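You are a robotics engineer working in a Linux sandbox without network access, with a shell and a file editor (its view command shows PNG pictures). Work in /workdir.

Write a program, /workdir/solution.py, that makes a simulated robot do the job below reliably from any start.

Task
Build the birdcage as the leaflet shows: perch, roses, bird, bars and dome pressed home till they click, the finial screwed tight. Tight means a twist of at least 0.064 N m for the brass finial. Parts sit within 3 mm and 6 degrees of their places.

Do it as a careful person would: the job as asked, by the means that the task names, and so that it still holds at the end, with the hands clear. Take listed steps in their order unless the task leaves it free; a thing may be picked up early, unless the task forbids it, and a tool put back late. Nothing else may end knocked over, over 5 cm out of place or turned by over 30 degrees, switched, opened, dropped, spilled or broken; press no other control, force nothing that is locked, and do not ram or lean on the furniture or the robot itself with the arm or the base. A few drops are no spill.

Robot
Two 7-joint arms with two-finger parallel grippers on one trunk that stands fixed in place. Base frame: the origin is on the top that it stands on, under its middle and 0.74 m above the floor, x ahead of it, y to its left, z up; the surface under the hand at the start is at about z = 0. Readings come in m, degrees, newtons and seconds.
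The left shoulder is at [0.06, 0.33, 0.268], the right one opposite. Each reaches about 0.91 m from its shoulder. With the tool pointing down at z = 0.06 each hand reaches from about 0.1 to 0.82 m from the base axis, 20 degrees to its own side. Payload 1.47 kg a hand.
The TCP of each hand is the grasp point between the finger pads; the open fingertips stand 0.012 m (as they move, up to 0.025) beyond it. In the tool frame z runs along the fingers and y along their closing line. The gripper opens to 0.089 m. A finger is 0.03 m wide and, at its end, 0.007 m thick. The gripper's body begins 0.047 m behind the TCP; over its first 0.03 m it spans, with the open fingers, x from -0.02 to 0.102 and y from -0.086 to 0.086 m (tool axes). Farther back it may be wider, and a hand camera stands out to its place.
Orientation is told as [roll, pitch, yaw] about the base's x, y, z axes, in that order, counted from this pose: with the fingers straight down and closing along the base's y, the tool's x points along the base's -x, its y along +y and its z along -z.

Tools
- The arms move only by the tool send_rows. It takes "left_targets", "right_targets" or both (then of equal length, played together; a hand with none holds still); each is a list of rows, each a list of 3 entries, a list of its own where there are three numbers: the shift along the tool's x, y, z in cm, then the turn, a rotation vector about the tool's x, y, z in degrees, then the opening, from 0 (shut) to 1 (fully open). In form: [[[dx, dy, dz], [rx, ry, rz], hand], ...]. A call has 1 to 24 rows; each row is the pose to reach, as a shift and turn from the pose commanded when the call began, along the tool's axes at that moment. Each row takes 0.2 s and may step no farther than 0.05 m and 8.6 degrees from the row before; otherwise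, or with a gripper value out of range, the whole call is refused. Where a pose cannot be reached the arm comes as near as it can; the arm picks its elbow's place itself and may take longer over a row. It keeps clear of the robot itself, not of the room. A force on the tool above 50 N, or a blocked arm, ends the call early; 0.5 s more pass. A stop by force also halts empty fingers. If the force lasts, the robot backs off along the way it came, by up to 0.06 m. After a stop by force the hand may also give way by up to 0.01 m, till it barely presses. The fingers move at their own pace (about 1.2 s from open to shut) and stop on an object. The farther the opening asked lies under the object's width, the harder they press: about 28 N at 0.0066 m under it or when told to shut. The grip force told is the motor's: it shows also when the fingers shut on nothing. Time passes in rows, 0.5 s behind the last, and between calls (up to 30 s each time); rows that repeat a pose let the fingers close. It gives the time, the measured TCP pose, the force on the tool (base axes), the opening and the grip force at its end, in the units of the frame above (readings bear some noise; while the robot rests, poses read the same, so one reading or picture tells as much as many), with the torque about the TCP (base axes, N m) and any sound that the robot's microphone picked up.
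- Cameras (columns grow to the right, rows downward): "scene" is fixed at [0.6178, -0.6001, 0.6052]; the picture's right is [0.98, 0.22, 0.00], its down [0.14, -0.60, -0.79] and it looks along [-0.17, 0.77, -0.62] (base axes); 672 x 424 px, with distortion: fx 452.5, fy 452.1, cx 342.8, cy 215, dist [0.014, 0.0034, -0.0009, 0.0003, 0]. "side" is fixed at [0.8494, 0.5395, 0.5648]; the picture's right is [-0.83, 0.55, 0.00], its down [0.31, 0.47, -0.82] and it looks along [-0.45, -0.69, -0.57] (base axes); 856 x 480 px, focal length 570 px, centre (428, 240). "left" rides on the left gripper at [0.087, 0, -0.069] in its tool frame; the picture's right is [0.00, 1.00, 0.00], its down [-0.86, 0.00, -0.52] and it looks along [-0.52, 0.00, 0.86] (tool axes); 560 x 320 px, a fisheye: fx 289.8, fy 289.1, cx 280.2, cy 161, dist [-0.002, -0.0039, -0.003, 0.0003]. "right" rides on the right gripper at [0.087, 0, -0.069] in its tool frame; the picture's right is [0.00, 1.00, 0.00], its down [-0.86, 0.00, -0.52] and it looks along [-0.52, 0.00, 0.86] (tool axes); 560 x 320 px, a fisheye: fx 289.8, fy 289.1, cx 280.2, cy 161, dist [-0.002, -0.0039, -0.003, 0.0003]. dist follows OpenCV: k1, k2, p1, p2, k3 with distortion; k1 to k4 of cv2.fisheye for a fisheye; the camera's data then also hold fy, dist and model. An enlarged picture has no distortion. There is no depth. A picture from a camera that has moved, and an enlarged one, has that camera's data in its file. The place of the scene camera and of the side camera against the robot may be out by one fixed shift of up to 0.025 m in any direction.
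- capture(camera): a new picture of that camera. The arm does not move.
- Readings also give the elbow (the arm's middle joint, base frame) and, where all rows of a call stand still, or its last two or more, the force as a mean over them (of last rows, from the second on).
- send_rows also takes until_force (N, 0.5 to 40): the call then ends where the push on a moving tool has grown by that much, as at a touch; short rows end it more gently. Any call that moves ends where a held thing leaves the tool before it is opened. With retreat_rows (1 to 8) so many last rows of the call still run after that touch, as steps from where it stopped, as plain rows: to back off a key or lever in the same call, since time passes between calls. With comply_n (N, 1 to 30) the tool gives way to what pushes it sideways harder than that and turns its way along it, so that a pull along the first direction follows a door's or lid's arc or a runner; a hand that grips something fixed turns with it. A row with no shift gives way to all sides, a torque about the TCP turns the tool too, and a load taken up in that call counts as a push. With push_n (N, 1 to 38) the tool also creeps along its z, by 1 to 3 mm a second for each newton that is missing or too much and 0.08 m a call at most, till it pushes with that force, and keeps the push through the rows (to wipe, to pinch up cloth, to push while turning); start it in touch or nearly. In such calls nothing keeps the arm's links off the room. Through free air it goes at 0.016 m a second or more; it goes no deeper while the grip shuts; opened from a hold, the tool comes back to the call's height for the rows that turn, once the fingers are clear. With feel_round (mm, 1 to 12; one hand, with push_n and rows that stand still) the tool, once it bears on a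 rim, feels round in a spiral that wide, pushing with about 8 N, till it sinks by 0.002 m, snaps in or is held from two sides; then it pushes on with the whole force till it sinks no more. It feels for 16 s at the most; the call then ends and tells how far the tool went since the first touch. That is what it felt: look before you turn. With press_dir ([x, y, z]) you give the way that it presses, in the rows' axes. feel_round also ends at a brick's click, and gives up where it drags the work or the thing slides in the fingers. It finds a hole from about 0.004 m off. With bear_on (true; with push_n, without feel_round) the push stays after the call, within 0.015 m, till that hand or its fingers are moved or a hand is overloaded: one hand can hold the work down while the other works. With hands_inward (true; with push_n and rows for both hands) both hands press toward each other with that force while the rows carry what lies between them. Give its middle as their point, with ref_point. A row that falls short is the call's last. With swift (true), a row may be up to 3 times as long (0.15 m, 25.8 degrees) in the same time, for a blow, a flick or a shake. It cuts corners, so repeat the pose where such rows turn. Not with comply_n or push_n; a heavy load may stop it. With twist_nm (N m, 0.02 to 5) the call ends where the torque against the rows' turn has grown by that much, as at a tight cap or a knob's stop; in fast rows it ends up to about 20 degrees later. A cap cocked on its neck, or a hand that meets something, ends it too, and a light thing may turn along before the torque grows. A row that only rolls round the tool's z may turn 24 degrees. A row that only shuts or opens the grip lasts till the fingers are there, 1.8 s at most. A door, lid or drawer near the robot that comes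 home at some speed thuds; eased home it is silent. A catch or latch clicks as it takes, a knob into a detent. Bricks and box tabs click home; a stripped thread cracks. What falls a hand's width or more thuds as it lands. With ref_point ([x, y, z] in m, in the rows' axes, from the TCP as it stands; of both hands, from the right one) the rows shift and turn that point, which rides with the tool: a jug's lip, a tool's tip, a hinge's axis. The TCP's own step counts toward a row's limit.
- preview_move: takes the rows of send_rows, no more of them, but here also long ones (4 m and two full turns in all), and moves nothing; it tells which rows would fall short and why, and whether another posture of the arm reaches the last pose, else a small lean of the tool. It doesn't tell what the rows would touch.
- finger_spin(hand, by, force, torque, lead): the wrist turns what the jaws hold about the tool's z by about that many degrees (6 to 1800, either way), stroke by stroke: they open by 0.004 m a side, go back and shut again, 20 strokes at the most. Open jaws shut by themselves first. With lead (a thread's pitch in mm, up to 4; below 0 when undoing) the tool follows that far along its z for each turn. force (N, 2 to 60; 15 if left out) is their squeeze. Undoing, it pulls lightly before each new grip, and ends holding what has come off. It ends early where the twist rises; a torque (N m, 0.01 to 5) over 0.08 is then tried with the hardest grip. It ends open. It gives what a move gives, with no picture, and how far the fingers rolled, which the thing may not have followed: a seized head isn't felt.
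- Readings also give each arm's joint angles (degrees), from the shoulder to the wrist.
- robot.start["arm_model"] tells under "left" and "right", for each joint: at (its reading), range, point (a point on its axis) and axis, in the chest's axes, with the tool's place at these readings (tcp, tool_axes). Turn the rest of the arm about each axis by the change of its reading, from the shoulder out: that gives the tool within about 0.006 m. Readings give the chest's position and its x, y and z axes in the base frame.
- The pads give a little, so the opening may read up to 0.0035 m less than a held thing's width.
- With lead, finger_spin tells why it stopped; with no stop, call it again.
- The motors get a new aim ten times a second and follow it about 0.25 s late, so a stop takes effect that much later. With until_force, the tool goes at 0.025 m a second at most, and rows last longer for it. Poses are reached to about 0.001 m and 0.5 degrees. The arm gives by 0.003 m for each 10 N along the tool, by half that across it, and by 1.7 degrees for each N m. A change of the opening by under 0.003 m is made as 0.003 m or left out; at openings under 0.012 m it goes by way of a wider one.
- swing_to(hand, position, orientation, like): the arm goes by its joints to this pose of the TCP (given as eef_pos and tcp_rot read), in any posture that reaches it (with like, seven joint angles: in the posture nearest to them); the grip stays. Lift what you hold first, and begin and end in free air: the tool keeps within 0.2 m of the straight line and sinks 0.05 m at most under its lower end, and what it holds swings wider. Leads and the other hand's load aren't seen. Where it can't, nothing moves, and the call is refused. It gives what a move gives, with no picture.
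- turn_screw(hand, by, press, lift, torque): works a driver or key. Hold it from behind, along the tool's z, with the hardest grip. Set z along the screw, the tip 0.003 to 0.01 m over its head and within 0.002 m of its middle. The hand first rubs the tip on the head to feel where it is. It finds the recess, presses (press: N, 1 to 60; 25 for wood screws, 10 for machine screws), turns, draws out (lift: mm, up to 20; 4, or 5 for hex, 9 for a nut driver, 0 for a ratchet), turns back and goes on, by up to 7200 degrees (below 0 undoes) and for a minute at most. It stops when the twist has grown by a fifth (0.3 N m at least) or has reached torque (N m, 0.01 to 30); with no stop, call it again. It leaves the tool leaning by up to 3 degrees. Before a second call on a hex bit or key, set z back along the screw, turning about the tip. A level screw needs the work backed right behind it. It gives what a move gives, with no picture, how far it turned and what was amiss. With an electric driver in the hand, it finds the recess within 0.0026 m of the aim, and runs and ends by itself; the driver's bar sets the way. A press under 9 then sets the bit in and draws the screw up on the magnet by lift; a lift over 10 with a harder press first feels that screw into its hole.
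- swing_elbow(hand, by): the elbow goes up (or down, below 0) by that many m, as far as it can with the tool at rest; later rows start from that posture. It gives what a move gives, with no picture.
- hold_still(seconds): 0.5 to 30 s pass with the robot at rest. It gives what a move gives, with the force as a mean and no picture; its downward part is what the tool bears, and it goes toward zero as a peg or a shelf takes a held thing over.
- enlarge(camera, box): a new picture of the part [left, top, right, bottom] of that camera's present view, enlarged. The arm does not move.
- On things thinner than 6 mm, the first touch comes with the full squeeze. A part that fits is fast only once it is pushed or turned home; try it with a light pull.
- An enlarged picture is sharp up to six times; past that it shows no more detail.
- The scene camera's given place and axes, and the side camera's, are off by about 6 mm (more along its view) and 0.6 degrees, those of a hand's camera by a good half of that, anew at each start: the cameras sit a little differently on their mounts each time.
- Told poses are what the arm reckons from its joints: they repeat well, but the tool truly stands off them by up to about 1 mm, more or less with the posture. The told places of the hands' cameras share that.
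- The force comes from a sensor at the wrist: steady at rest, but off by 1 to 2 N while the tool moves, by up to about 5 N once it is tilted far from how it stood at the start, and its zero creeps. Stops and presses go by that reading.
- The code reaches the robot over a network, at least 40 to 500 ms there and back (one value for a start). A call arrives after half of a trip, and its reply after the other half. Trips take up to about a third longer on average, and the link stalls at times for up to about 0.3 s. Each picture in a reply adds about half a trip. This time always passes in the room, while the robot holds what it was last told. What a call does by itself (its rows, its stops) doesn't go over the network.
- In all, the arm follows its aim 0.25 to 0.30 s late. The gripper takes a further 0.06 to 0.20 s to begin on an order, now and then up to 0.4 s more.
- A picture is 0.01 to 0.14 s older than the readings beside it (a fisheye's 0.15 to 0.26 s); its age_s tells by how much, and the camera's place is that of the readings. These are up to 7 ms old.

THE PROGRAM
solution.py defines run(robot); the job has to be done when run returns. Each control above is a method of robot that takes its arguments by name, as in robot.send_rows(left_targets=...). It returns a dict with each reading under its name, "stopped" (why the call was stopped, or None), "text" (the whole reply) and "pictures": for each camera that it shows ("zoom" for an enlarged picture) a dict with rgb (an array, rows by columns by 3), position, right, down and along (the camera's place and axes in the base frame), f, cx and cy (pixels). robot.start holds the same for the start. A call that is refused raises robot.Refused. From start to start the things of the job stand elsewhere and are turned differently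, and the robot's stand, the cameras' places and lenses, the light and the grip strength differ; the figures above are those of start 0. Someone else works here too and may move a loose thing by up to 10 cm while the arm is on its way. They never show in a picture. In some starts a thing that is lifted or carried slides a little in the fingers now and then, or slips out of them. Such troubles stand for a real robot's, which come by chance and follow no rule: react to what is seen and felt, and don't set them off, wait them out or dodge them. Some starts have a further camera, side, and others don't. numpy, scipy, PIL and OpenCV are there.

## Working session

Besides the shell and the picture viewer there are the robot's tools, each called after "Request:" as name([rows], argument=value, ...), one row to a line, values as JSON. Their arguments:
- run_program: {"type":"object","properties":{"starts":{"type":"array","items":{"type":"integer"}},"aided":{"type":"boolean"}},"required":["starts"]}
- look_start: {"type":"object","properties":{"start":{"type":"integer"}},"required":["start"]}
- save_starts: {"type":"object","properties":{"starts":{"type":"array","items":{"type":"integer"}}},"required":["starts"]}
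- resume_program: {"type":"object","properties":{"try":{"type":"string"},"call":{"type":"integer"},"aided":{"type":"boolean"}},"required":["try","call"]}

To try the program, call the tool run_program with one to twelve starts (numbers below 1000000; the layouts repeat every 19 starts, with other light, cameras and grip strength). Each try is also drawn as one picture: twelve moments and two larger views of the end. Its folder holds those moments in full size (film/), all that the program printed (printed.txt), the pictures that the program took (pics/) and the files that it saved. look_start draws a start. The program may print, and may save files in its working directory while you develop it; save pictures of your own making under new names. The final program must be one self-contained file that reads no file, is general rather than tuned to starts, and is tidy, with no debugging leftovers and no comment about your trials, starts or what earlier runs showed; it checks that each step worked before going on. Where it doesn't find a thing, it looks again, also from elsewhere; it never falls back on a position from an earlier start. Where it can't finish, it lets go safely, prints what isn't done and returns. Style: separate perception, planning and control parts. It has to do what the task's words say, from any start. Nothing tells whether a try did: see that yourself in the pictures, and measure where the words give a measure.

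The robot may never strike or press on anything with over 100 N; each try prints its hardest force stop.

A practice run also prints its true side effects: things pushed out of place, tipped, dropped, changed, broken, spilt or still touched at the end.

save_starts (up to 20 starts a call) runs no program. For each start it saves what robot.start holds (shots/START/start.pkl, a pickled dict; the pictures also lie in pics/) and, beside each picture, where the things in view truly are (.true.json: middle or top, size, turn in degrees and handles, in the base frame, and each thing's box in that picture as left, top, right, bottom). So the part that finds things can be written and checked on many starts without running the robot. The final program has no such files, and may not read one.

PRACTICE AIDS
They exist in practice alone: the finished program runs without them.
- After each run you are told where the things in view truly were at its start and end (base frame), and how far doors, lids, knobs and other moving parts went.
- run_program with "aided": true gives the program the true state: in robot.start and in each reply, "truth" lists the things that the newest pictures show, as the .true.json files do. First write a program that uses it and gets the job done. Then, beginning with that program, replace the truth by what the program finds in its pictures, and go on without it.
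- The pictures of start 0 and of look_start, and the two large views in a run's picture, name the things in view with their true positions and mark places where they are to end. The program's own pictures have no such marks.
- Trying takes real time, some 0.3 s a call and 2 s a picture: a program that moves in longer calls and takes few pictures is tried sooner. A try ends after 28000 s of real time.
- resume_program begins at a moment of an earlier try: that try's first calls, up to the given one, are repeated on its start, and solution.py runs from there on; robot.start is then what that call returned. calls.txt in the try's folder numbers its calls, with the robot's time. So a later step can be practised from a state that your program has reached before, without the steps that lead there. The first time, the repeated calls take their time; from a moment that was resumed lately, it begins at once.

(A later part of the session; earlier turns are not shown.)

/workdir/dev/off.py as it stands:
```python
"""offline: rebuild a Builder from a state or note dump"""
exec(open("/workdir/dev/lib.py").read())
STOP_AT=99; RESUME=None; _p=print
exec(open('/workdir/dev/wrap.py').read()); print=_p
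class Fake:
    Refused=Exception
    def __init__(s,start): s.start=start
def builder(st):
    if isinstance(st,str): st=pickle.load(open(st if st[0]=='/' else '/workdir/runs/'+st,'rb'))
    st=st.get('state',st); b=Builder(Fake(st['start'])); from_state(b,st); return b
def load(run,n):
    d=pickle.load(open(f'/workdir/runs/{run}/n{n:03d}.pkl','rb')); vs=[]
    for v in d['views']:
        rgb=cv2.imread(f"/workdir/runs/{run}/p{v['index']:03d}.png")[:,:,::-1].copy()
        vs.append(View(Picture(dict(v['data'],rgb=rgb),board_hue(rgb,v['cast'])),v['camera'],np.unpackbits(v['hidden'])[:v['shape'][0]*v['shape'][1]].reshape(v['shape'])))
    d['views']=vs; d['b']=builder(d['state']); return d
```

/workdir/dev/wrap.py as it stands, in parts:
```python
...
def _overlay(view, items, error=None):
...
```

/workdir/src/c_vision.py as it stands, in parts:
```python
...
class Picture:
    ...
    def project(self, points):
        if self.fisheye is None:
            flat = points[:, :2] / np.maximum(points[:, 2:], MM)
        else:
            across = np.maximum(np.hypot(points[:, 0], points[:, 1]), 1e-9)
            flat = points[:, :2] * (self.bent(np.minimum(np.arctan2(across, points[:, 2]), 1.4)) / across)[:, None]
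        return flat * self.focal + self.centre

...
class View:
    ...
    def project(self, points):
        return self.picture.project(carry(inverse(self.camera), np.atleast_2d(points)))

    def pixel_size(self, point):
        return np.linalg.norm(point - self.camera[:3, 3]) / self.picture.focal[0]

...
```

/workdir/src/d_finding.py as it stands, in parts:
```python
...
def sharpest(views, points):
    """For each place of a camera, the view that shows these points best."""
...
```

Request:
run_program(starts=[57,77,59,60,62,82,65,66])

```text
start 57: the program ran to its end; ended at 1947 s after 1228 calls; force stops 0; side effects: bc bar on the floor; picture: runs/030_start57/film.png
truly, at the start (base frame, m): green cage ring middle [0.475, -0.205, 0.024], turned 90.0 degrees; turned perch middle [0.535, -0.073, 0.019], turned 60.0 degrees; china bluebird middle [0.547, 0.015, 0.021], turned 158.0 degrees; mauve paper rose middle [0.404, -0.096, 0.022], turned -78.0 degrees; mauve paper rose middle [0.299, 0.14, 0.022], turned 21.0 degrees; cage bar middle [0.345, -0.125, 0.076], turned 90.0 degrees; cage bar middle [0.345, -0.17, 0.076], turned 90.0 degrees; cage bar middle [0.345, -0.215, 0.076], turned 90.0 degrees; cage bar middle [0.345, -0.26, 0.076], turned 90.0 degrees; cage bar middle [0.345, 0.125, 0.076], turned 90.0 degrees; cage bar middle [0.345, 0.17, 0.076], turned 90.0 degrees; cage bar middle [0.345, 0.215, 0.076], turned 90.0 degrees; cage bar middle [0.345, 0.26, 0.076], turned 90.0 degrees; wire dome middle [0.46, 0.205, 0.05], turned 90.0 degrees; brass finial middle [0.546, 0.258, 0.025], turned 126.0 degrees; green cage plinth middle [0.38, 0.0, 0.02], turned 90.0 degrees
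truly, at the end (base frame, m): green cage ring middle [0.475, -0.205, 0.024], turned 90.0 degrees; turned perch middle [0.38, 0.0, 0.043], turned -8.0 degrees; china bluebird middle [0.38, 0.003, 0.079], turned 88.0 degrees; mauve paper rose middle [0.4, -0.021, 0.03], turned 177.0 degrees; mauve paper rose middle [0.399, 0.021, 0.03], turned 68.0 degrees; cage bar middle [0.399, 0.049, 0.077], turned 91.0 degrees; cage bar middle [0.447, 0.154, 0.017], turned 89.0 degrees; cage bar middle [0.331, 0.02, 0.077], turned 30.0 degrees; cage bar middle [0.427, 0.021, 0.077], turned -91.0 degrees; cage bar middle [0.359, 0.048, 0.077], turned -29.0 degrees; cage bar middle [0.487, 0.016, 0.017], turned 166.0 degrees; cage bar middle [0.747, 0.072, -0.734], turned -104.0 degrees; cage bar middle [0.332, -0.02, 0.077], turned -18.0 degrees; wire dome middle [0.46, 0.205, 0.05], turned 90.0 degrees; brass finial middle [0.546, 0.258, 0.025], turned 126.0 degrees
The bar was dropped on purpose.
The bar was dropped on purpose.
The bar was dropped on purpose.
The bar was dropped on purpose.
The bar was dropped on purpose.
The bar is not where it was seen.
The fingers did not close on the bar.
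The bar was dropped on purpose.
The bar is not where it was seen.
The bar is not where it was seen.
The bar is not where it was seen.
The bar is not where it was seen.
The bar is not where it was seen.
The fingers did not close on the bar.
Not fitted: bar, bar, bar, ring, dome, finial.
built 9 time 1946 cpu 226

start 77: the program ran to its end; ended at 4136 s after 2226 calls; force stops 0; side effects: none; picture: runs/030_start77/film.png
truly, at the start (base frame, m): green cage ring middle [0.475, -0.205, 0.024], turned 90.0 degrees; turned perch middle [0.444, -0.12, 0.019], turned -160.0 degrees; china bluebird middle [0.61, -0.075, 0.01], turned 97.0 degrees; mauve paper rose middle [0.478, -0.004, 0.022], turned -131.0 degrees; mauve paper rose middle [0.539, 0.012, 0.022], turned -63.0 degrees; cage bar middle [0.345, -0.125, 0.076], turned 90.0 degrees; cage bar middle [0.345, -0.17, 0.076], turned 90.0 degrees; cage bar middle [0.345, -0.215, 0.076], turned 90.0 degrees; cage bar middle [0.345, -0.26, 0.076], turned 90.0 degrees; cage bar middle [0.345, 0.125, 0.076], turned 90.0 degrees; cage bar middle [0.345, 0.17, 0.076], turned 90.0 degrees; cage bar middle [0.345, 0.215, 0.076], turned 90.0 degrees; cage bar middle [0.345, 0.26, 0.076], turned 90.0 degrees; wire dome middle [0.445, 0.162, 0.05], turned 3.0 degrees; brass finial middle [0.446, 0.342, 0.014], turned 35.0 degrees; green cage plinth middle [0.38, 0.0, 0.02], turned 90.0 degrees
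truly, at the end (base frame, m): green cage ring middle [0.371, -0.005, 0.133], turned 77.0 degrees; turned perch middle [0.371, -0.005, 0.043], turned 162.0 degrees; china bluebird middle [0.372, -0.002, 0.079], turned 78.0 degrees; mauve paper rose middle [0.387, -0.03, 0.03], turned 171.0 degrees; mauve paper rose middle [0.395, 0.011, 0.03], turned 104.0 degrees; cage bar middle [0.32, -0.014, 0.077], turned -146.0 degrees; cage bar middle [0.341, -0.047, 0.077], turned 30.0 degrees; cage bar middle [0.329, 0.025, 0.077], turned 17.0 degrees; cage bar middle [0.362, 0.046, 0.077], turned 120.0 degrees; cage bar middle [0.401, 0.038, 0.077], turned 3.0 degrees; cage bar middle [0.423, 0.004, 0.077], turned -42.0 degrees; cage bar middle [0.414, -0.035, 0.077], turned -63.0 degrees; cage bar middle [0.38, -0.056, 0.077], turned 18.0 degrees; wire dome middle [0.371, -0.005, 0.169], turned -13.0 degrees; brass finial middle [0.371, -0.005, 0.213], turned -149.0 degrees
The bird cannot be set down the way it is held.
The bird cannot be set down the way it is held.
The bird cannot be set down the way it is held.
The bird cannot be set down the way it is held.
The bird cannot be set down the way it is held.
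The bird cannot be set down the way it is held.
The bird cannot be set down the way it is held.
The bird cannot be set down the way it is held.
The bar was dropped on purpose.
The bar was dropped on purpose.
The bar was dropped on purpose.
The bar is not where it was seen.
The fingers did not close on the bar.
There is no room to take the bar.
There is no room to take the bar.
There is no room to take the bar.
There is no room to take the bar.
There is no room to take the bar.
The fingers did not close on the bar.
The fingers did not close on the bar.
The fingers did not close on the bar.
The fingers did not close on the bar.
The bar is not where it was seen.
The bar is not where it was seen.
There is no room to take the bar.
The cage is not where it was seen.
The birdcage is built.
built 15 time 4136 cpu 377

start 59: the program ran to its end; ended at 2438 s after 1507 calls; force stops 0; side effects: none; picture: runs/030_start59/film.png
truly, at the start (base frame, m): green cage ring middle [0.475, -0.205, 0.024], turned 90.0 degrees; turned perch middle [0.531, -0.114, 0.019], turned 160.0 degrees; china bluebird middle [0.553, -0.008, 0.021], turned -157.0 degrees; mauve paper rose middle [0.563, 0.181, 0.022], turned -148.0 degrees; mauve paper rose middle [0.525, 0.116, 0.026], turned 90.0 degrees; cage bar middle [0.345, -0.125, 0.076], turned 90.0 degrees; cage bar middle [0.345, -0.17, 0.076], turned 90.0 degrees; cage bar middle [0.345, -0.215, 0.076], turned 90.0 degrees; cage bar middle [0.345, -0.26, 0.076], turned 90.0 degrees; cage bar middle [0.345, 0.125, 0.076], turned 90.0 degrees; cage bar middle [0.345, 0.17, 0.076], turned 90.0 degrees; cage bar middle [0.345, 0.215, 0.076], turned 90.0 degrees; cage bar middle [0.345, 0.26, 0.076],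 turned 90.0 degrees; wire dome middle [0.46, 0.205, 0.05], turned 90.0 degrees; brass finial middle [0.464, 0.351, 0.014], turned -95.0 degrees; green cage plinth middle [0.38, 0.0, 0.02], turned 90.0 degrees
truly, at the end (base frame, m): green cage ring middle [0.392, 0.016, 0.133], turned -159.0 degrees; turned perch middle [0.392, 0.016, 0.043], turned -177.0 degrees; china bluebird middle [0.391, 0.019, 0.079], turned 112.0 degrees; mauve paper rose middle [0.419, 0.004, 0.03], turned -173.0 degrees; mauve paper rose middle [0.404, 0.043, 0.03], turned -173.0 degrees; cage bar middle [0.356, 0.054, 0.077], turned 165.0 degrees; cage bar middle [0.34, 0.017, 0.077], turned -107.0 degrees; cage bar middle [0.391, -0.036, 0.077], turned 1.0 degrees; cage bar middle [0.444, 0.015, 0.077], turned 14.0 degrees; cage bar middle [0.394, 0.068, 0.077], turned -99.0 degrees; cage bar middle [0.355, -0.02, 0.077], turned -85.0 degrees; cage bar middle [0.428, -0.022, 0.077], turned -122.0 degrees; cage bar middle [0.43, 0.052, 0.077], turned 85.0 degrees; wire dome middle [0.392, 0.016, 0.169], turned -114.0 degrees; brass finial middle [0.392, 0.016, 0.213], turned -95.0 degrees
The bird slipped out of the fingers.
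The bar was dropped on purpose.
The bar was dropped on purpose.
The bar was dropped on purpose.
The bar is not where it was seen.
The cage is not where it was seen.
The bar is not to be made out in the fingers.
The bar is not to be made out in the fingers.
The bar was dropped on purpose.
The birdcage is built.
built 15 time 2438 cpu 197

start 60: the program ran to its end; ended at 2244 s after 1262 calls; force stops 0; side effects: none; picture: runs/030_start60/film.png
truly, at the start (base frame, m): green cage ring middle [0.475, -0.205, 0.024], turned 90.0 degrees; turned perch middle [0.475, -0.08, 0.019], turned -11.0 degrees; china bluebird middle [0.293, 0.053, 0.021], turned 93.0 degrees; mauve paper rose middle [0.549, 0.083, 0.022], turned 100.0 degrees; mauve paper rose middle [0.298, 0.171, 0.022], turned -153.0 degrees; cage bar middle [0.345, -0.125, 0.076], turned 90.0 degrees; cage bar middle [0.345, -0.17, 0.076], turned 90.0 degrees; cage bar middle [0.345, -0.215, 0.076], turned 90.0 degrees; cage bar middle [0.345, -0.26, 0.076], turned 90.0 degrees; cage bar middle [0.345, 0.125, 0.076], turned 90.0 degrees; cage bar middle [0.345, 0.17, 0.076], turned 90.0 degrees; cage bar middle [0.345, 0.215, 0.076], turned 90.0 degrees; cage bar middle [0.345, 0.26, 0.076], turned 90.0 degrees; wire dome middle [0.46, 0.205, 0.05], turned 90.0 degrees; brass finial middle [0.513, 0.354, 0.014], turned -92.0 degrees; green cage plinth middle [0.38, 0.0, 0.02], turned 90.0 degrees
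truly, at the end (base frame, m): green cage ring middle [0.378, -0.001, 0.133], turned 178.0 degrees; turned perch middle [0.379, -0.001, 0.043], turned -46.0 degrees; china bluebird middle [0.379, 0.002, 0.079], turned 90.0 degrees; mauve paper rose middle [0.399, -0.023, 0.03], turned 149.0 degrees; mauve paper rose middle [0.399, 0.02, 0.03], turned -90.0 degrees; cage bar middle [0.331, 0.02, 0.077], turned -105.0 degrees; cage bar middle [0.358, -0.048, 0.077], turned -148.0 degrees; cage bar middle [0.33, -0.02, 0.077], turned -151.0 degrees; cage bar middle [0.36, 0.048, 0.077], turned -4.0 degrees; cage bar middle [0.427, 0.018, 0.077], turned 161.0 degrees; cage bar middle [0.426, -0.022, 0.077], turned 39.0 degrees; cage bar middle [0.398, -0.049, 0.077], turned -86.0 degrees; cage bar middle [0.4, 0.047, 0.077], turned 9.0 degrees; wire dome middle [0.378, -0.001, 0.169], turned 43.0 degrees; brass finial middle [0.378, -0.001, 0.213], turned -83.0 degrees
The bar was dropped on purpose.
The bar was dropped on purpose.
The bar was dropped on purpose.
The bar was dropped on purpose.
The fingers did not close on the bar.
The birdcage is built.
built 15 time 2244 cpu 155

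start 62: the program ran to its end; ended at 2628 s after 1510 calls; force stops 0; side effects: none; picture: runs/030_start62/film.png
truly, at the start (base frame, m): green cage ring middle [0.475, -0.205, 0.024], turned 90.0 degrees; turned perch middle [0.432, -0.106, 0.019], turned -121.0 degrees; china bluebird middle [0.486, -0.117, 0.021], turned -8.0 degrees; mauve paper rose middle [0.554, 0.05, 0.022], turned -31.0 degrees; mauve paper rose middle [0.388, 0.107, 0.022], turned 164.0 degrees; cage bar middle [0.345, -0.125, 0.076], turned 90.0 degrees; cage bar middle [0.345, -0.17, 0.076], turned 90.0 degrees; cage bar middle [0.345, -0.215, 0.076], turned 90.0 degrees; cage bar middle [0.345, -0.26, 0.076], turned 90.0 degrees; cage bar middle [0.345, 0.125, 0.076], turned 90.0 degrees; cage bar middle [0.345, 0.17, 0.076], turned 90.0 degrees; cage bar middle [0.345, 0.215, 0.076], turned 90.0 degrees; cage bar middle [0.345, 0.26, 0.076], turned 90.0 degrees; wire dome middle [0.486, 0.176, 0.05], turned 162.0 degrees; brass finial middle [0.329, 0.364, 0.009], turned 110.0 degrees; green cage plinth middle [0.38, 0.0, 0.02], turned 90.0 degrees
truly, at the end (base frame, m): green cage ring middle [0.382, 0.002, 0.133], turned -95.0 degrees; turned perch middle [0.381, 0.002, 0.043], turned 150.0 degrees; china bluebird middle [0.381, 0.005, 0.079], turned 87.0 degrees; mauve paper rose middle [0.4, -0.02, 0.03], turned -87.0 degrees; mauve paper rose middle [0.402, 0.021, 0.03], turned 26.0 degrees; cage bar middle [0.335, 0.025, 0.077], turned 72.0 degrees; cage bar middle [0.431, 0.019, 0.077], turned 113.0 degrees; cage bar middle [0.405, 0.049, 0.077], turned -168.0 degrees; cage bar middle [0.428, -0.021, 0.077], turned 86.0 degrees; cage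 bar middle [0.332, -0.014, 0.077], turned -49.0 degrees; cage bar middle [0.365, 0.051, 0.077], turned 161.0 degrees; cage bar middle [0.398, -0.047, 0.077], turned -138.0 degrees; cage bar middle [0.358, -0.045, 0.077], turned 144.0 degrees; wire dome middle [0.382, 0.002, 0.169], turned -95.0 degrees; brass finial middle [0.382, 0.002, 0.213], turned -111.0 degrees
The bar did not find its seat.
The bar was dropped on purpose.
The bar was dropped on purpose.
The bar was dropped on purpose.
The bar was dropped on purpose.
The bar slipped out of the fingers.
The fingers did not close on the bar.
The ring did not find its seat.
The ring did not find its seat.
The birdcage is built.
built 15 time 2628 cpu 175

start 82: the program ran to its end; ended at 1793 s after 1223 calls; force stops 0; side effects: none; picture: runs/030_start82/film.png
truly, at the start (base frame, m): green cage ring middle [0.475, -0.205, 0.024], turned 90.0 degrees; turned perch middle [0.357, 0.088, 0.019], turned -169.0 degrees; china bluebird middle [0.546, -0.008, 0.021], turned -59.0 degrees; mauve paper rose middle [0.525, 0.054, 0.026], turned 90.0 degrees; mauve paper rose middle [0.305, 0.179, 0.022], turned 136.0 degrees; cage bar middle [0.345, -0.125, 0.076], turned 90.0 degrees; cage bar middle [0.345, -0.17, 0.076], turned 90.0 degrees; cage bar middle [0.345, -0.215, 0.076], turned 90.0 degrees; cage bar middle [0.345, -0.26, 0.076], turned 90.0 degrees; cage bar middle [0.345, 0.125, 0.076], turned 90.0 degrees; cage bar middle [0.345, 0.17, 0.076], turned 90.0 degrees; cage bar middle [0.345, 0.215, 0.076], turned 90.0 degrees; cage bar middle [0.345, 0.26, 0.076], turned 90.0 degrees; wire dome middle [0.491, 0.185, 0.05], turned 90.0 degrees; brass finial middle [0.48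, 0.314, 0.025], turned -163.0 degrees; green cage plinth middle [0.38, 0.0, 0.02], turned 90.0 degrees
truly, at the end (base frame, m): green cage ring middle [0.475, -0.205, 0.024], turned 90.0 degrees; turned perch middle [0.381, 0.002, 0.043], turned 45.0 degrees; china bluebird middle [0.38, 0.005, 0.079], turned 92.0 degrees; mauve paper rose middle [0.401, -0.018, 0.03], turned 45.0 degrees; mauve paper rose middle [0.4, 0.024, 0.03], turned 170.0 degrees; cage bar middle [0.402, -0.045, 0.077], turned -39.0 degrees; cage bar middle [0.333, -0.02, 0.077], turned -147.0 degrees; cage bar middle [0.332, 0.02, 0.077], turned -144.0 degrees; cage bar middle [0.363, -0.047, 0.077], turned -43.0 degrees; cage bar middle [0.399, 0.051, 0.077], turned -74.0 degrees; cage bar middle [0.428, 0.024, 0.077], turned 44.0 degrees; cage bar middle [0.269, 0.04, 0.006], turned 175.0 degrees; cage bar middle [0.359, 0.049, 0.077], turned 106.0 degrees; wire dome middle [0.491, 0.185, 0.05], turned 90.0 degrees; brass finial middle [0.48, 0.314, 0.025], turned -163.0 degrees
The bar was dropped on purpose.
The bar was dropped on purpose.
The bar is not where it was seen.
The bar was dropped on purpose.
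The bar is not where it was seen.
No bar is to be seen.
No bar is to be seen.
The bar is not where it was seen.
No bar is to be seen.
No bar is to be seen.
The bar is not where it was seen.
There is no room to take the bar.
There is no room to take the bar.
Not fitted: bar, ring, dome, finial.
built 11 time 1793 cpu 230

start 65: the program ran to its end; ended at 2123 s after 1212 calls; force stops 0; side effects: none; picture: runs/030_start65/film.png
truly, at the start (base frame, m): green cage ring middle [0.475, -0.205, 0.024], turned 90.0 degrees; turned perch middle [0.485, -0.027, 0.019], turned 33.0 degrees; china bluebird middle [0.547, 0.062, 0.021], turned 69.0 degrees; mauve paper rose middle [0.482, -0.077, 0.022], turned -178.0 degrees; mauve paper rose middle [0.296, 0.186, 0.022], turned 6.0 degrees; cage bar middle [0.345, -0.125, 0.076], turned 90.0 degrees; cage bar middle [0.345, -0.17, 0.076], turned 90.0 degrees; cage bar middle [0.345, -0.215, 0.076], turned 90.0 degrees; cage bar middle [0.345, -0.26, 0.076], turned 90.0 degrees; cage bar middle [0.345, 0.125, 0.076], turned 90.0 degrees; cage bar middle [0.345, 0.17, 0.076], turned 90.0 degrees; cage bar middle [0.345, 0.215, 0.076], turned 90.0 degrees; cage bar middle [0.345, 0.26, 0.076], turned 90.0 degrees; wire dome middle [0.51, 0.193, 0.05], turned 90.0 degrees; brass finial middle [0.444, 0.345, 0.014], turned -6.0 degrees; green cage plinth middle [0.38, 0.0, 0.02], turned 90.0 degrees
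truly, at the end (base frame, m): green cage ring middle [0.475, -0.205, 0.024], turned 90.0 degrees; turned perch middle [0.379, 0.0, 0.043], turned -127.0 degrees; china bluebird middle [0.379, 0.003, 0.079], turned 88.0 degrees; mauve paper rose middle [0.4, -0.022, 0.03], turned 123.0 degrees; mauve paper rose middle [0.399, 0.02, 0.03], turned 45.0 degrees; cage bar middle [0.331, -0.02, 0.077], turned 148.0 degrees; cage bar middle [0.331, 0.02, 0.077], turned 157.0 degrees; cage bar middle [0.465, 0.023, 0.017], turned 163.0 degrees; cage bar middle [0.428, 0.02, 0.077], turned 17.0 degrees; cage bar middle [0.359, -0.048, 0.077], turned 105.0 degrees; cage bar middle [0.4, 0.048, 0.077], turned -61.0 degrees; cage bar middle [0.569, -0.058, 0.014], turned 83.0 degrees; cage bar middle [0.36, 0.048, 0.077], turned 132.0 degrees; wire dome middle [0.51, 0.193, 0.05], turned 90.0 degrees; brass finial middle [0.444, 0.345, 0.014], turned -6.0 degrees
The fingers did not close on the perch.
The perch is not where it was seen.
The rose slipped out of the fingers.
The bar was dropped on purpose.
The bar was dropped on purpose.
The bar was dropped on purpose.
The bar is not where it was seen.
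The bar is not where it was seen.
The bar is not where it was seen.
The bar is not where it was seen.
The bar is not where it was seen.
The bar is not where it was seen.
The fingers did not close on the bar.
The bar is not where it was seen.
Not fitted: bar, bar, ring, dome, finial.
built 10 time 2123 cpu 283

start 66: the program ran to its end; ended at 2339 s after 1331 calls; force stops 0; side effects: none; picture: runs/030_start66/film.png
truly, at the start (base frame, m): green cage ring middle [0.475, -0.205, 0.024], turned 90.0 degrees; turned perch middle [0.557, -0.09, 0.019], turned -147.0 degrees; china bluebird middle [0.487, 0.0, 0.021], turned 56.0 degrees; mauve paper rose middle [0.49, -0.105, 0.022], turned 33.0 degrees; mauve paper rose middle [0.3, 0.211, 0.022], turned -140.0 degrees; cage bar middle [0.345, -0.125, 0.076], turned 90.0 degrees; cage bar middle [0.345, -0.17, 0.076], turned 90.0 degrees; cage bar middle [0.345, -0.215, 0.076], turned 90.0 degrees; cage bar middle [0.345, -0.26, 0.076], turned 90.0 degrees; cage bar middle [0.345, 0.125, 0.076], turned 90.0 degrees; cage bar middle [0.345, 0.17, 0.076], turned 90.0 degrees; cage bar middle [0.345, 0.215, 0.076], turned 90.0 degrees; cage bar middle [0.345, 0.26, 0.076], turned 90.0 degrees; wire dome middle [0.495, 0.207, 0.05], turned -157.0 degrees; brass finial middle [0.263, 0.301, 0.014], turned -122.0 degrees; green cage plinth middle [0.38, 0.0, 0.02], turned 90.0 degrees
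truly, at the end (base frame, m): green cage ring middle [0.475, -0.205, 0.024], turned 90.0 degrees; turned perch middle [0.384, 0.003, 0.043], turned -75.0 degrees; china bluebird middle [0.384, 0.006, 0.079], turned 91.0 degrees; mauve paper rose middle [0.404, -0.018, 0.03], turned -55.0 degrees; mauve paper rose middle [0.405, 0.023, 0.03], turned 134.0 degrees; cage bar middle [0.336, 0.023, 0.077], turned 119.0 degrees; cage bar middle [0.364, 0.051, 0.077], turned -12.0 degrees; cage bar middle [0.281, -0.008, 0.011], turned 164.0 degrees; cage bar middle [0.432, 0.023, 0.077], turned -52.0 degrees; cage bar middle [0.336, -0.017, 0.077], turned 18.0 degrees; cage bar middle [0.404, 0.051, 0.077], turned 73.0 degrees; cage bar middle [0.364, -0.045, 0.077], turned -135.0 degrees; cage bar middle [0.545, 0.008, 0.015], turned -67.0 degrees; wire dome middle [0.495, 0.207, 0.05], turned -157.0 degrees; brass finial middle [0.263, 0.301, 0.014], turned -122.0 degrees
The bar was dropped on purpose.
The bar was dropped on purpose.
The bar was dropped on purpose.
The fingers did not close on the bar.
The right hand has no way to its aim.
The bar was dropped on purpose.
The bar was dropped on purpose.
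The bar is not where it was seen.
The left hand met something on its way in.
The right hand met something on its way in.
The bar was dropped on purpose.
The fingers did not close on the bar.
The right hand met something on its way in.
The fingers did not close on the bar.
The right hand met something on its way in.
The right hand met something on its way in.
Not fitted: bar, bar, ring, dome, finial.
built 10 time 2338 cpu 219
```

```bash
cd /workdir; cat > B <<'E'
#!/bin/bash
# B run from to: brief log
W=${W:-120} ./L $1 ${2:-0} ${3:-99999} | grep -v ' press \| step \|calibrate\|ready\|snap\|pressed True\|tighten\|stroke\|thud\|on purpose' | awk '{$2="";$3="";print}' | tr -s ' '
E
chmod +x B; ./B 030_start57 | awk '/DROP/{f=1} f' | grep -v 'sight\|peck \[0. 0. 0.\] [4-7]'
```

```text
337 DROP bar [0.428 0.0205 0.1131] [-0.0025 -0.0043 -1. ]
371 survey [027]
376 inspect bar True 0.7067 [0.4285 0.0205 0.0792] [-0.0013 -0.0006 1. ] [028]
376 pick left 0 True [0.4285 0.0204 0.1401] [ 0.0013 0.0006 -1. ] 0.024
380 inspect bar True 0.7067 [0.4283 0.0204 0.0786] [ 0.0007 -0.0002 1. ] [029]
384 grasp 0 0.0117 27.7 [-0.1 0.3 0.1]
396 gauge bar 0.7539637 [-0.1559 0.0571 0.5727 -0.0555 -0.0699 -0.2661] [ 0.0262 0.0083 0.0221 -0. 0.0001 -0.
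426 inspect bar True 0.7538 [0.3457 0.26 0.0749] [-0.0035 0.0011 1. ] [032]
426 pick left 1 True [0.3455 0.26 0.1358] [ 0.0035 -0.0011 -1. ] 0.024
430 inspect bar True 0.7538 [0.345 0.26 0.0758] [-0.0058 0.0015 1. ] [033]
434 grasp 0 0.0117 27.4 [ 0.1 -0.2 0. ]
443 DROP bar [ 0.4703 -0.0562 0.1393] [ 0.0015 -0.4223 -0.9065]
477 survey [034]
481 inspect bar True 0.6783 [ 0.3458 -0.1246 0.0749] [-0.0033 0.0001 1. ] [035]
481 pick right 0 True [ 0.3456 -0.1246 0.1358] [ 0.0033 -0.0001 -1. ] 0.024
485 inspect bar True 0.6783 [ 0.346 -0.1247 0.0753] [-0.0007 -0.0002 1. ] [036]
489 grasp 0 0.012 28.2 [-0.3 -0.5 -0.3]
501 gauge bar 0.7291157 [ 0.9283 -0.0356 -0.7525 0.0388 -0.0011 0.0141] [ 0.0191 0.0069 0.0287 -0. 0.0001 0. ]
532 inspect bar True 0.7805 [0.3453 0.1703 0.0758] [-0.0021 0.0004 1. ] [039]
532 pick left 1 True [0.3452 0.1703 0.1367] [ 0.0021 -0.0004 -1. ] 0.024
536 inspect bar True 0.7805 [0.3453 0.1702 0.0756] [-0.0042 0.0002 1. ] [040]
540 grasp 0 0.0117 27.8 [0. 0. 0.3]
549 DROP bar [ 0.4694 -0.0564 0.1393] [-0.0036 -0.4216 -0.9068]
583 survey [041]
588 inspect bar True 0.7926 [0.3457 0.125 0.075 ] [-0.0003 0.0003 1. ] [042]
588 pick left 0 True [0.3457 0.125 0.136 ] [ 0.0003 -0.0003 -1. ] 0.024
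592 inspect bar True 0.7926 [0.3452 0.125 0.0758] [-0.0008 0.0017 1. ] [043]
596 grasp 0 0.0117 27.5 [ 0.1 -0.1 0.6]
608 gauge bar 0.743432 [-0.3143 0.4587 -0.0975 -0.2884 0.0481 0.4258] [-0.0195 0.013 0.0224 -0.0001 -0.0001
638 inspect bar True 0.7748 [0.3453 0.2149 0.0753] [-0.0014 0.0012 1. ] [046]
638 pick left 0 True [0.3452 0.215 0.1362] [ 0.0014 -0.0012 -1. ] 0.024
642 inspect bar True 0.7748 [0.3452 0.2149 0.0757] [-0.0006 0.0018 1. ] [047]
646 grasp 0 0.0117 27.8 [-0.1 0.2 0.1]
656 DROP bar [0.5197 0.1034 0.1996] [-0.0015 -0.425 -0.9052]
690 survey [048]
694 inspect bar True 0.712 [ 0.3457 -0.2148 0.0758] [ 0.0001 -0. 1. ] [049]
694 pick right 1 True [ 0.3457 -0.2148 0.1367] [-0.0001 0. -1. ] 0.024
698 inspect bar True 0.712 [ 0.3454 -0.2148 0.0762] [-0.0019 -0.0005 1. ] [050]
702 grasp 0 0.012 28.2 [0.2 0.5 0.2]
715 gauge bar 0.7402755 [-0.2244 0.122 0.5266 -0.0643 0.0176 -0.1136] [ 0.0268 0.0079 0.0288 -0. 0.0001 0. ]
745 inspect bar True 0.6883 [ 0.3458 -0.1699 0.0756] [-0.0008 0.0009 1. ] [053]
745 pick right 1 True [ 0.3457 -0.1698 0.1366] [ 0.0008 -0.0009 -1. ] 0.024
749 inspect bar True 0.6883 [ 0.3454 -0.17 0.0761] [-0.0028 0.002 1. ] [054]
753 grasp 0 0.0117 28.1 [-0.6 0.4 -0.1]
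756 DROP bar [ 0.3972 -0.153 0.152 ] [-0. -0.0025 -1. ]
790 survey [055]
794 inspect bar True 0.8243 [ 0.4008 -0.0848 0.0181] [-0.9115 -0.4102 0.0314] [056]
794 pick right 3 False [ 0.4034 -0.0841 0.0392] [-0.0371 0.0058 -0.9993] 0.014
798 inspect bar True 0.8243 [ 0.4009 -0.0849 0.0171] [-0.91 -0.4146 0.0089] [057]
802 grasp 0 0.006 27.1 [-0.6 0.1 0.5]
811 handover 0.6758378 [ 0.3088 -0.1192 0.8025 0.05 0.0077 0.1295] [058]
815 grasp 0 0.0117 27.9 [0.3 0.9 0.8]
829 gauge bar 0.75939846 [ 0.0595 0.0129 0.2533 0.04 -0.0409 0.0677] [-0.015 0.0055 0.0135 -0. -0.0001 0. ]
860 inspect bar False 0.291 [ 0.3954 -0.1537 0.0173] [-0.9698 -0.2436 -0.0076] [061]
860 PRINT The bar is not where it was seen.
893 survey [062]
897 inspect bar True 0.2271 [ 0.4079 -0.1515 0.0175] [-0.9708 -0.2396 -0.0115] [063]
897 pick right 7 False [ 0.398 -0.1542 0.0386] [ 0.0083 0.0144 -0.9999] 0.018
901 inspect bar True 0.2271 [ 0.4109 -0.1509 0.0179] [-0.9704 -0.2408 -0.018 ] [064]
905 grasp 0 0.0096 27.6 [0.1 0. 0.2]
906 PRINT The fingers did not close on the bar.
940 survey [065]
945 inspect bar True 0.2643 [ 0.4193 -0.1496 0.0177] [-0.9715 -0.2365 -0.0152] [066]
945 pick right True False [ 0.3755 -0.1602 0.0375] [ 0. -0. -1.] 0.024
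950 inspect bar True 0.2643 [ 0.422 -0.1481 0.0171] [-0.9703 -0.2418 -0.0034] [067]
950 pick right True False [ 0.3783 -0.159 0.0375] [ 0. -0. -1.] 0.024
954 inspect bar True 0.2643 [ 0.4252 -0.1475 0.0171] [-0.9701 -0.2425 -0.0019] [068]
958 grasp 0 0.0057 26.8 [-0.8 -0.2 -0.4]
967 inspect bar True 0.7847 [ 0.4692 -0.0776 0.0167] [0.8603 0.5098 0.0054] [069]
967 pick right 2 False [ 0.4677 -0.0791 0.0379] [-0.0084 0.0247 -0.9997] 0.018
971 inspect bar True 0.7847 [ 0.4691 -0.0779 0.0165] [0.8595 0.511 0.0095] [070]
975 grasp 0 0.0057 26.8 [-0.7 0.1 -0.1]
983 handover 0.64419 [-0.3262 0.1673 -0.2849 -0.0401 0.0636 -0.0902] [071]
987 grasp 0 0.0117 27.6 [0.2 0.9 0.1]
996 DROP bar [0.52 0.1037 0.1993] [ 0.0015 -0.4223 -0.9065]
1030 survey [072]
1035 inspect bar False 0.2396 [0.3972 0.154 0.0188] [-0.9993 -0.0067 -0.0372] [073]
1035 PRINT The bar is not where it was seen.
1066 survey [074]
1071 inspect bar False 0.1875 [0.3989 0.1548 0.0172] [-0.9998 0.0028 0.0209] [075]
1071 PRINT The bar is not where it was seen.
1102 survey [076]
1107 inspect bar False 0.1996 [0.4036 0.1549 0.0176] [-1. -0. 0.0026] [077]
1107 PRINT The bar is not where it was seen.
1138 survey [078]
1143 inspect bar False 0.2711 [0.4045 0.1541 0.018 ] [-0.9999 -0.0084 -0.0109] [079]
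1143 PRINT The bar is not where it was seen.
1174 survey [080]
1178 inspect bar False 0.1776 [ 0.4618 -0.2039 0.0175] [-1. 0.0011 -0.0039] [081]
1178 PRINT The bar is not where it was seen.
1210 survey [082]
1215 inspect bar True 0.8145 [0.479 0.0185 0.0177] [ 0.2151 0.9766 -0.0011] [083]
1215 pick left True False [0.4824 0.0719 0.0415] [-0.2241 0.1294 -0.9659] 0.031
1220 inspect bar True 0.8145 [0.4794 0.0185 0.0165] [0.2111 0.9774 0.011 ] [084]
1224 grasp 0 0 22.6 [ 0.1 0. -1.1]
1225 PRINT The fingers did not close on the bar.
1228 PRINT Not fitted: bar, bar, bar, ring, dome, finial.
1228 PRINT built 9 time 1946 cpu 226
```

```bash
cd /workdir; grep -A24 'survey \[062\]\|survey \[074\]' runs/030_start57/log.txt | grep 'survey\| bar ' | awk '{$1=$1};1' | grep -v '0.00 \['; cat > dev/t37.py <<'E'
"""t37.py RUN:n:x,y,z[:size] .. : crops of survey views round a point with the things found -> v/a.png"""
exec(open("/workdir/dev/off.py").read())
rows=[]; S=330
for a in sys.argv[1:]:
    run,n,p,*sz=a.split(':'); d=load(run,int(n)); p=np.array(eval(p)); sz=float(sz[0]) if sz else 0.09; s=d['b'].scene
    vs=sharpest(d['views'],np.array([p,p+0.03,p-0.03])); vs.sort(key=lambda v:v.pixel_size(p)); ims=[]
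    for v in vs[:2]:
        c=v.project(p)[0]; h=sz/v.pixel_size(p); 
        M=np.array([[S/2/h,0,S/2-c[0]*S/2/h],[0,S/2/h,S/2-c[1]*S/2/h]])
        ims+=[cv2.warpAffine(_overlay(v,[(t.kind.shape,t.place) for t in s.loose if t.kind is not stand]),M,(S,S))]
    ims+=[ims[0]*0]*(2-len(ims)); rows.append(np.hstack(ims))
rows+=[rows[0]*0]*(len(rows)%2)
cv2.imwrite('/workdir/v/a.png',np.vstack([np.hstack(rows[i:i+2]) for i in range(0,len(rows),2)]))
E
python3 dev/t37.py 030_start57:62:0.42,-0.15,0.02 030_start57:74:0.43,0.154,0.02 030_start57:74:0.48,0.016,0.02; for r in 65 66 82; do grep 'survey \[' runs/030_start$r/log.txt | tail -1; done
```

```text
893 1458.1 143 survey [062]
bar 0.83 [479.1 18.3 17.5] [0.21 0.98 0.03]
bar 0.79 [ 446.2 -141.3 17.9] [0.97 0.24 0.04]
bar 0.22 [ 403.1 -152.9 17.4] [-0.97 -0.24 -0.01]
1066 1719.5 181 survey [074]
bar 0.88 [448.2 154.3 17.8] [-1. -0. -0.]
bar 0.82 [479.3 18.2 18. ] [0.21 0.98 0.04]
bar 0.19 [398.9 154.8 17.2] [-1. 0. 0.02]
1203 2092.8   281 survey [088]
1319 2308.1   216 survey [095]
1214 1764.5   223 survey [084]
```

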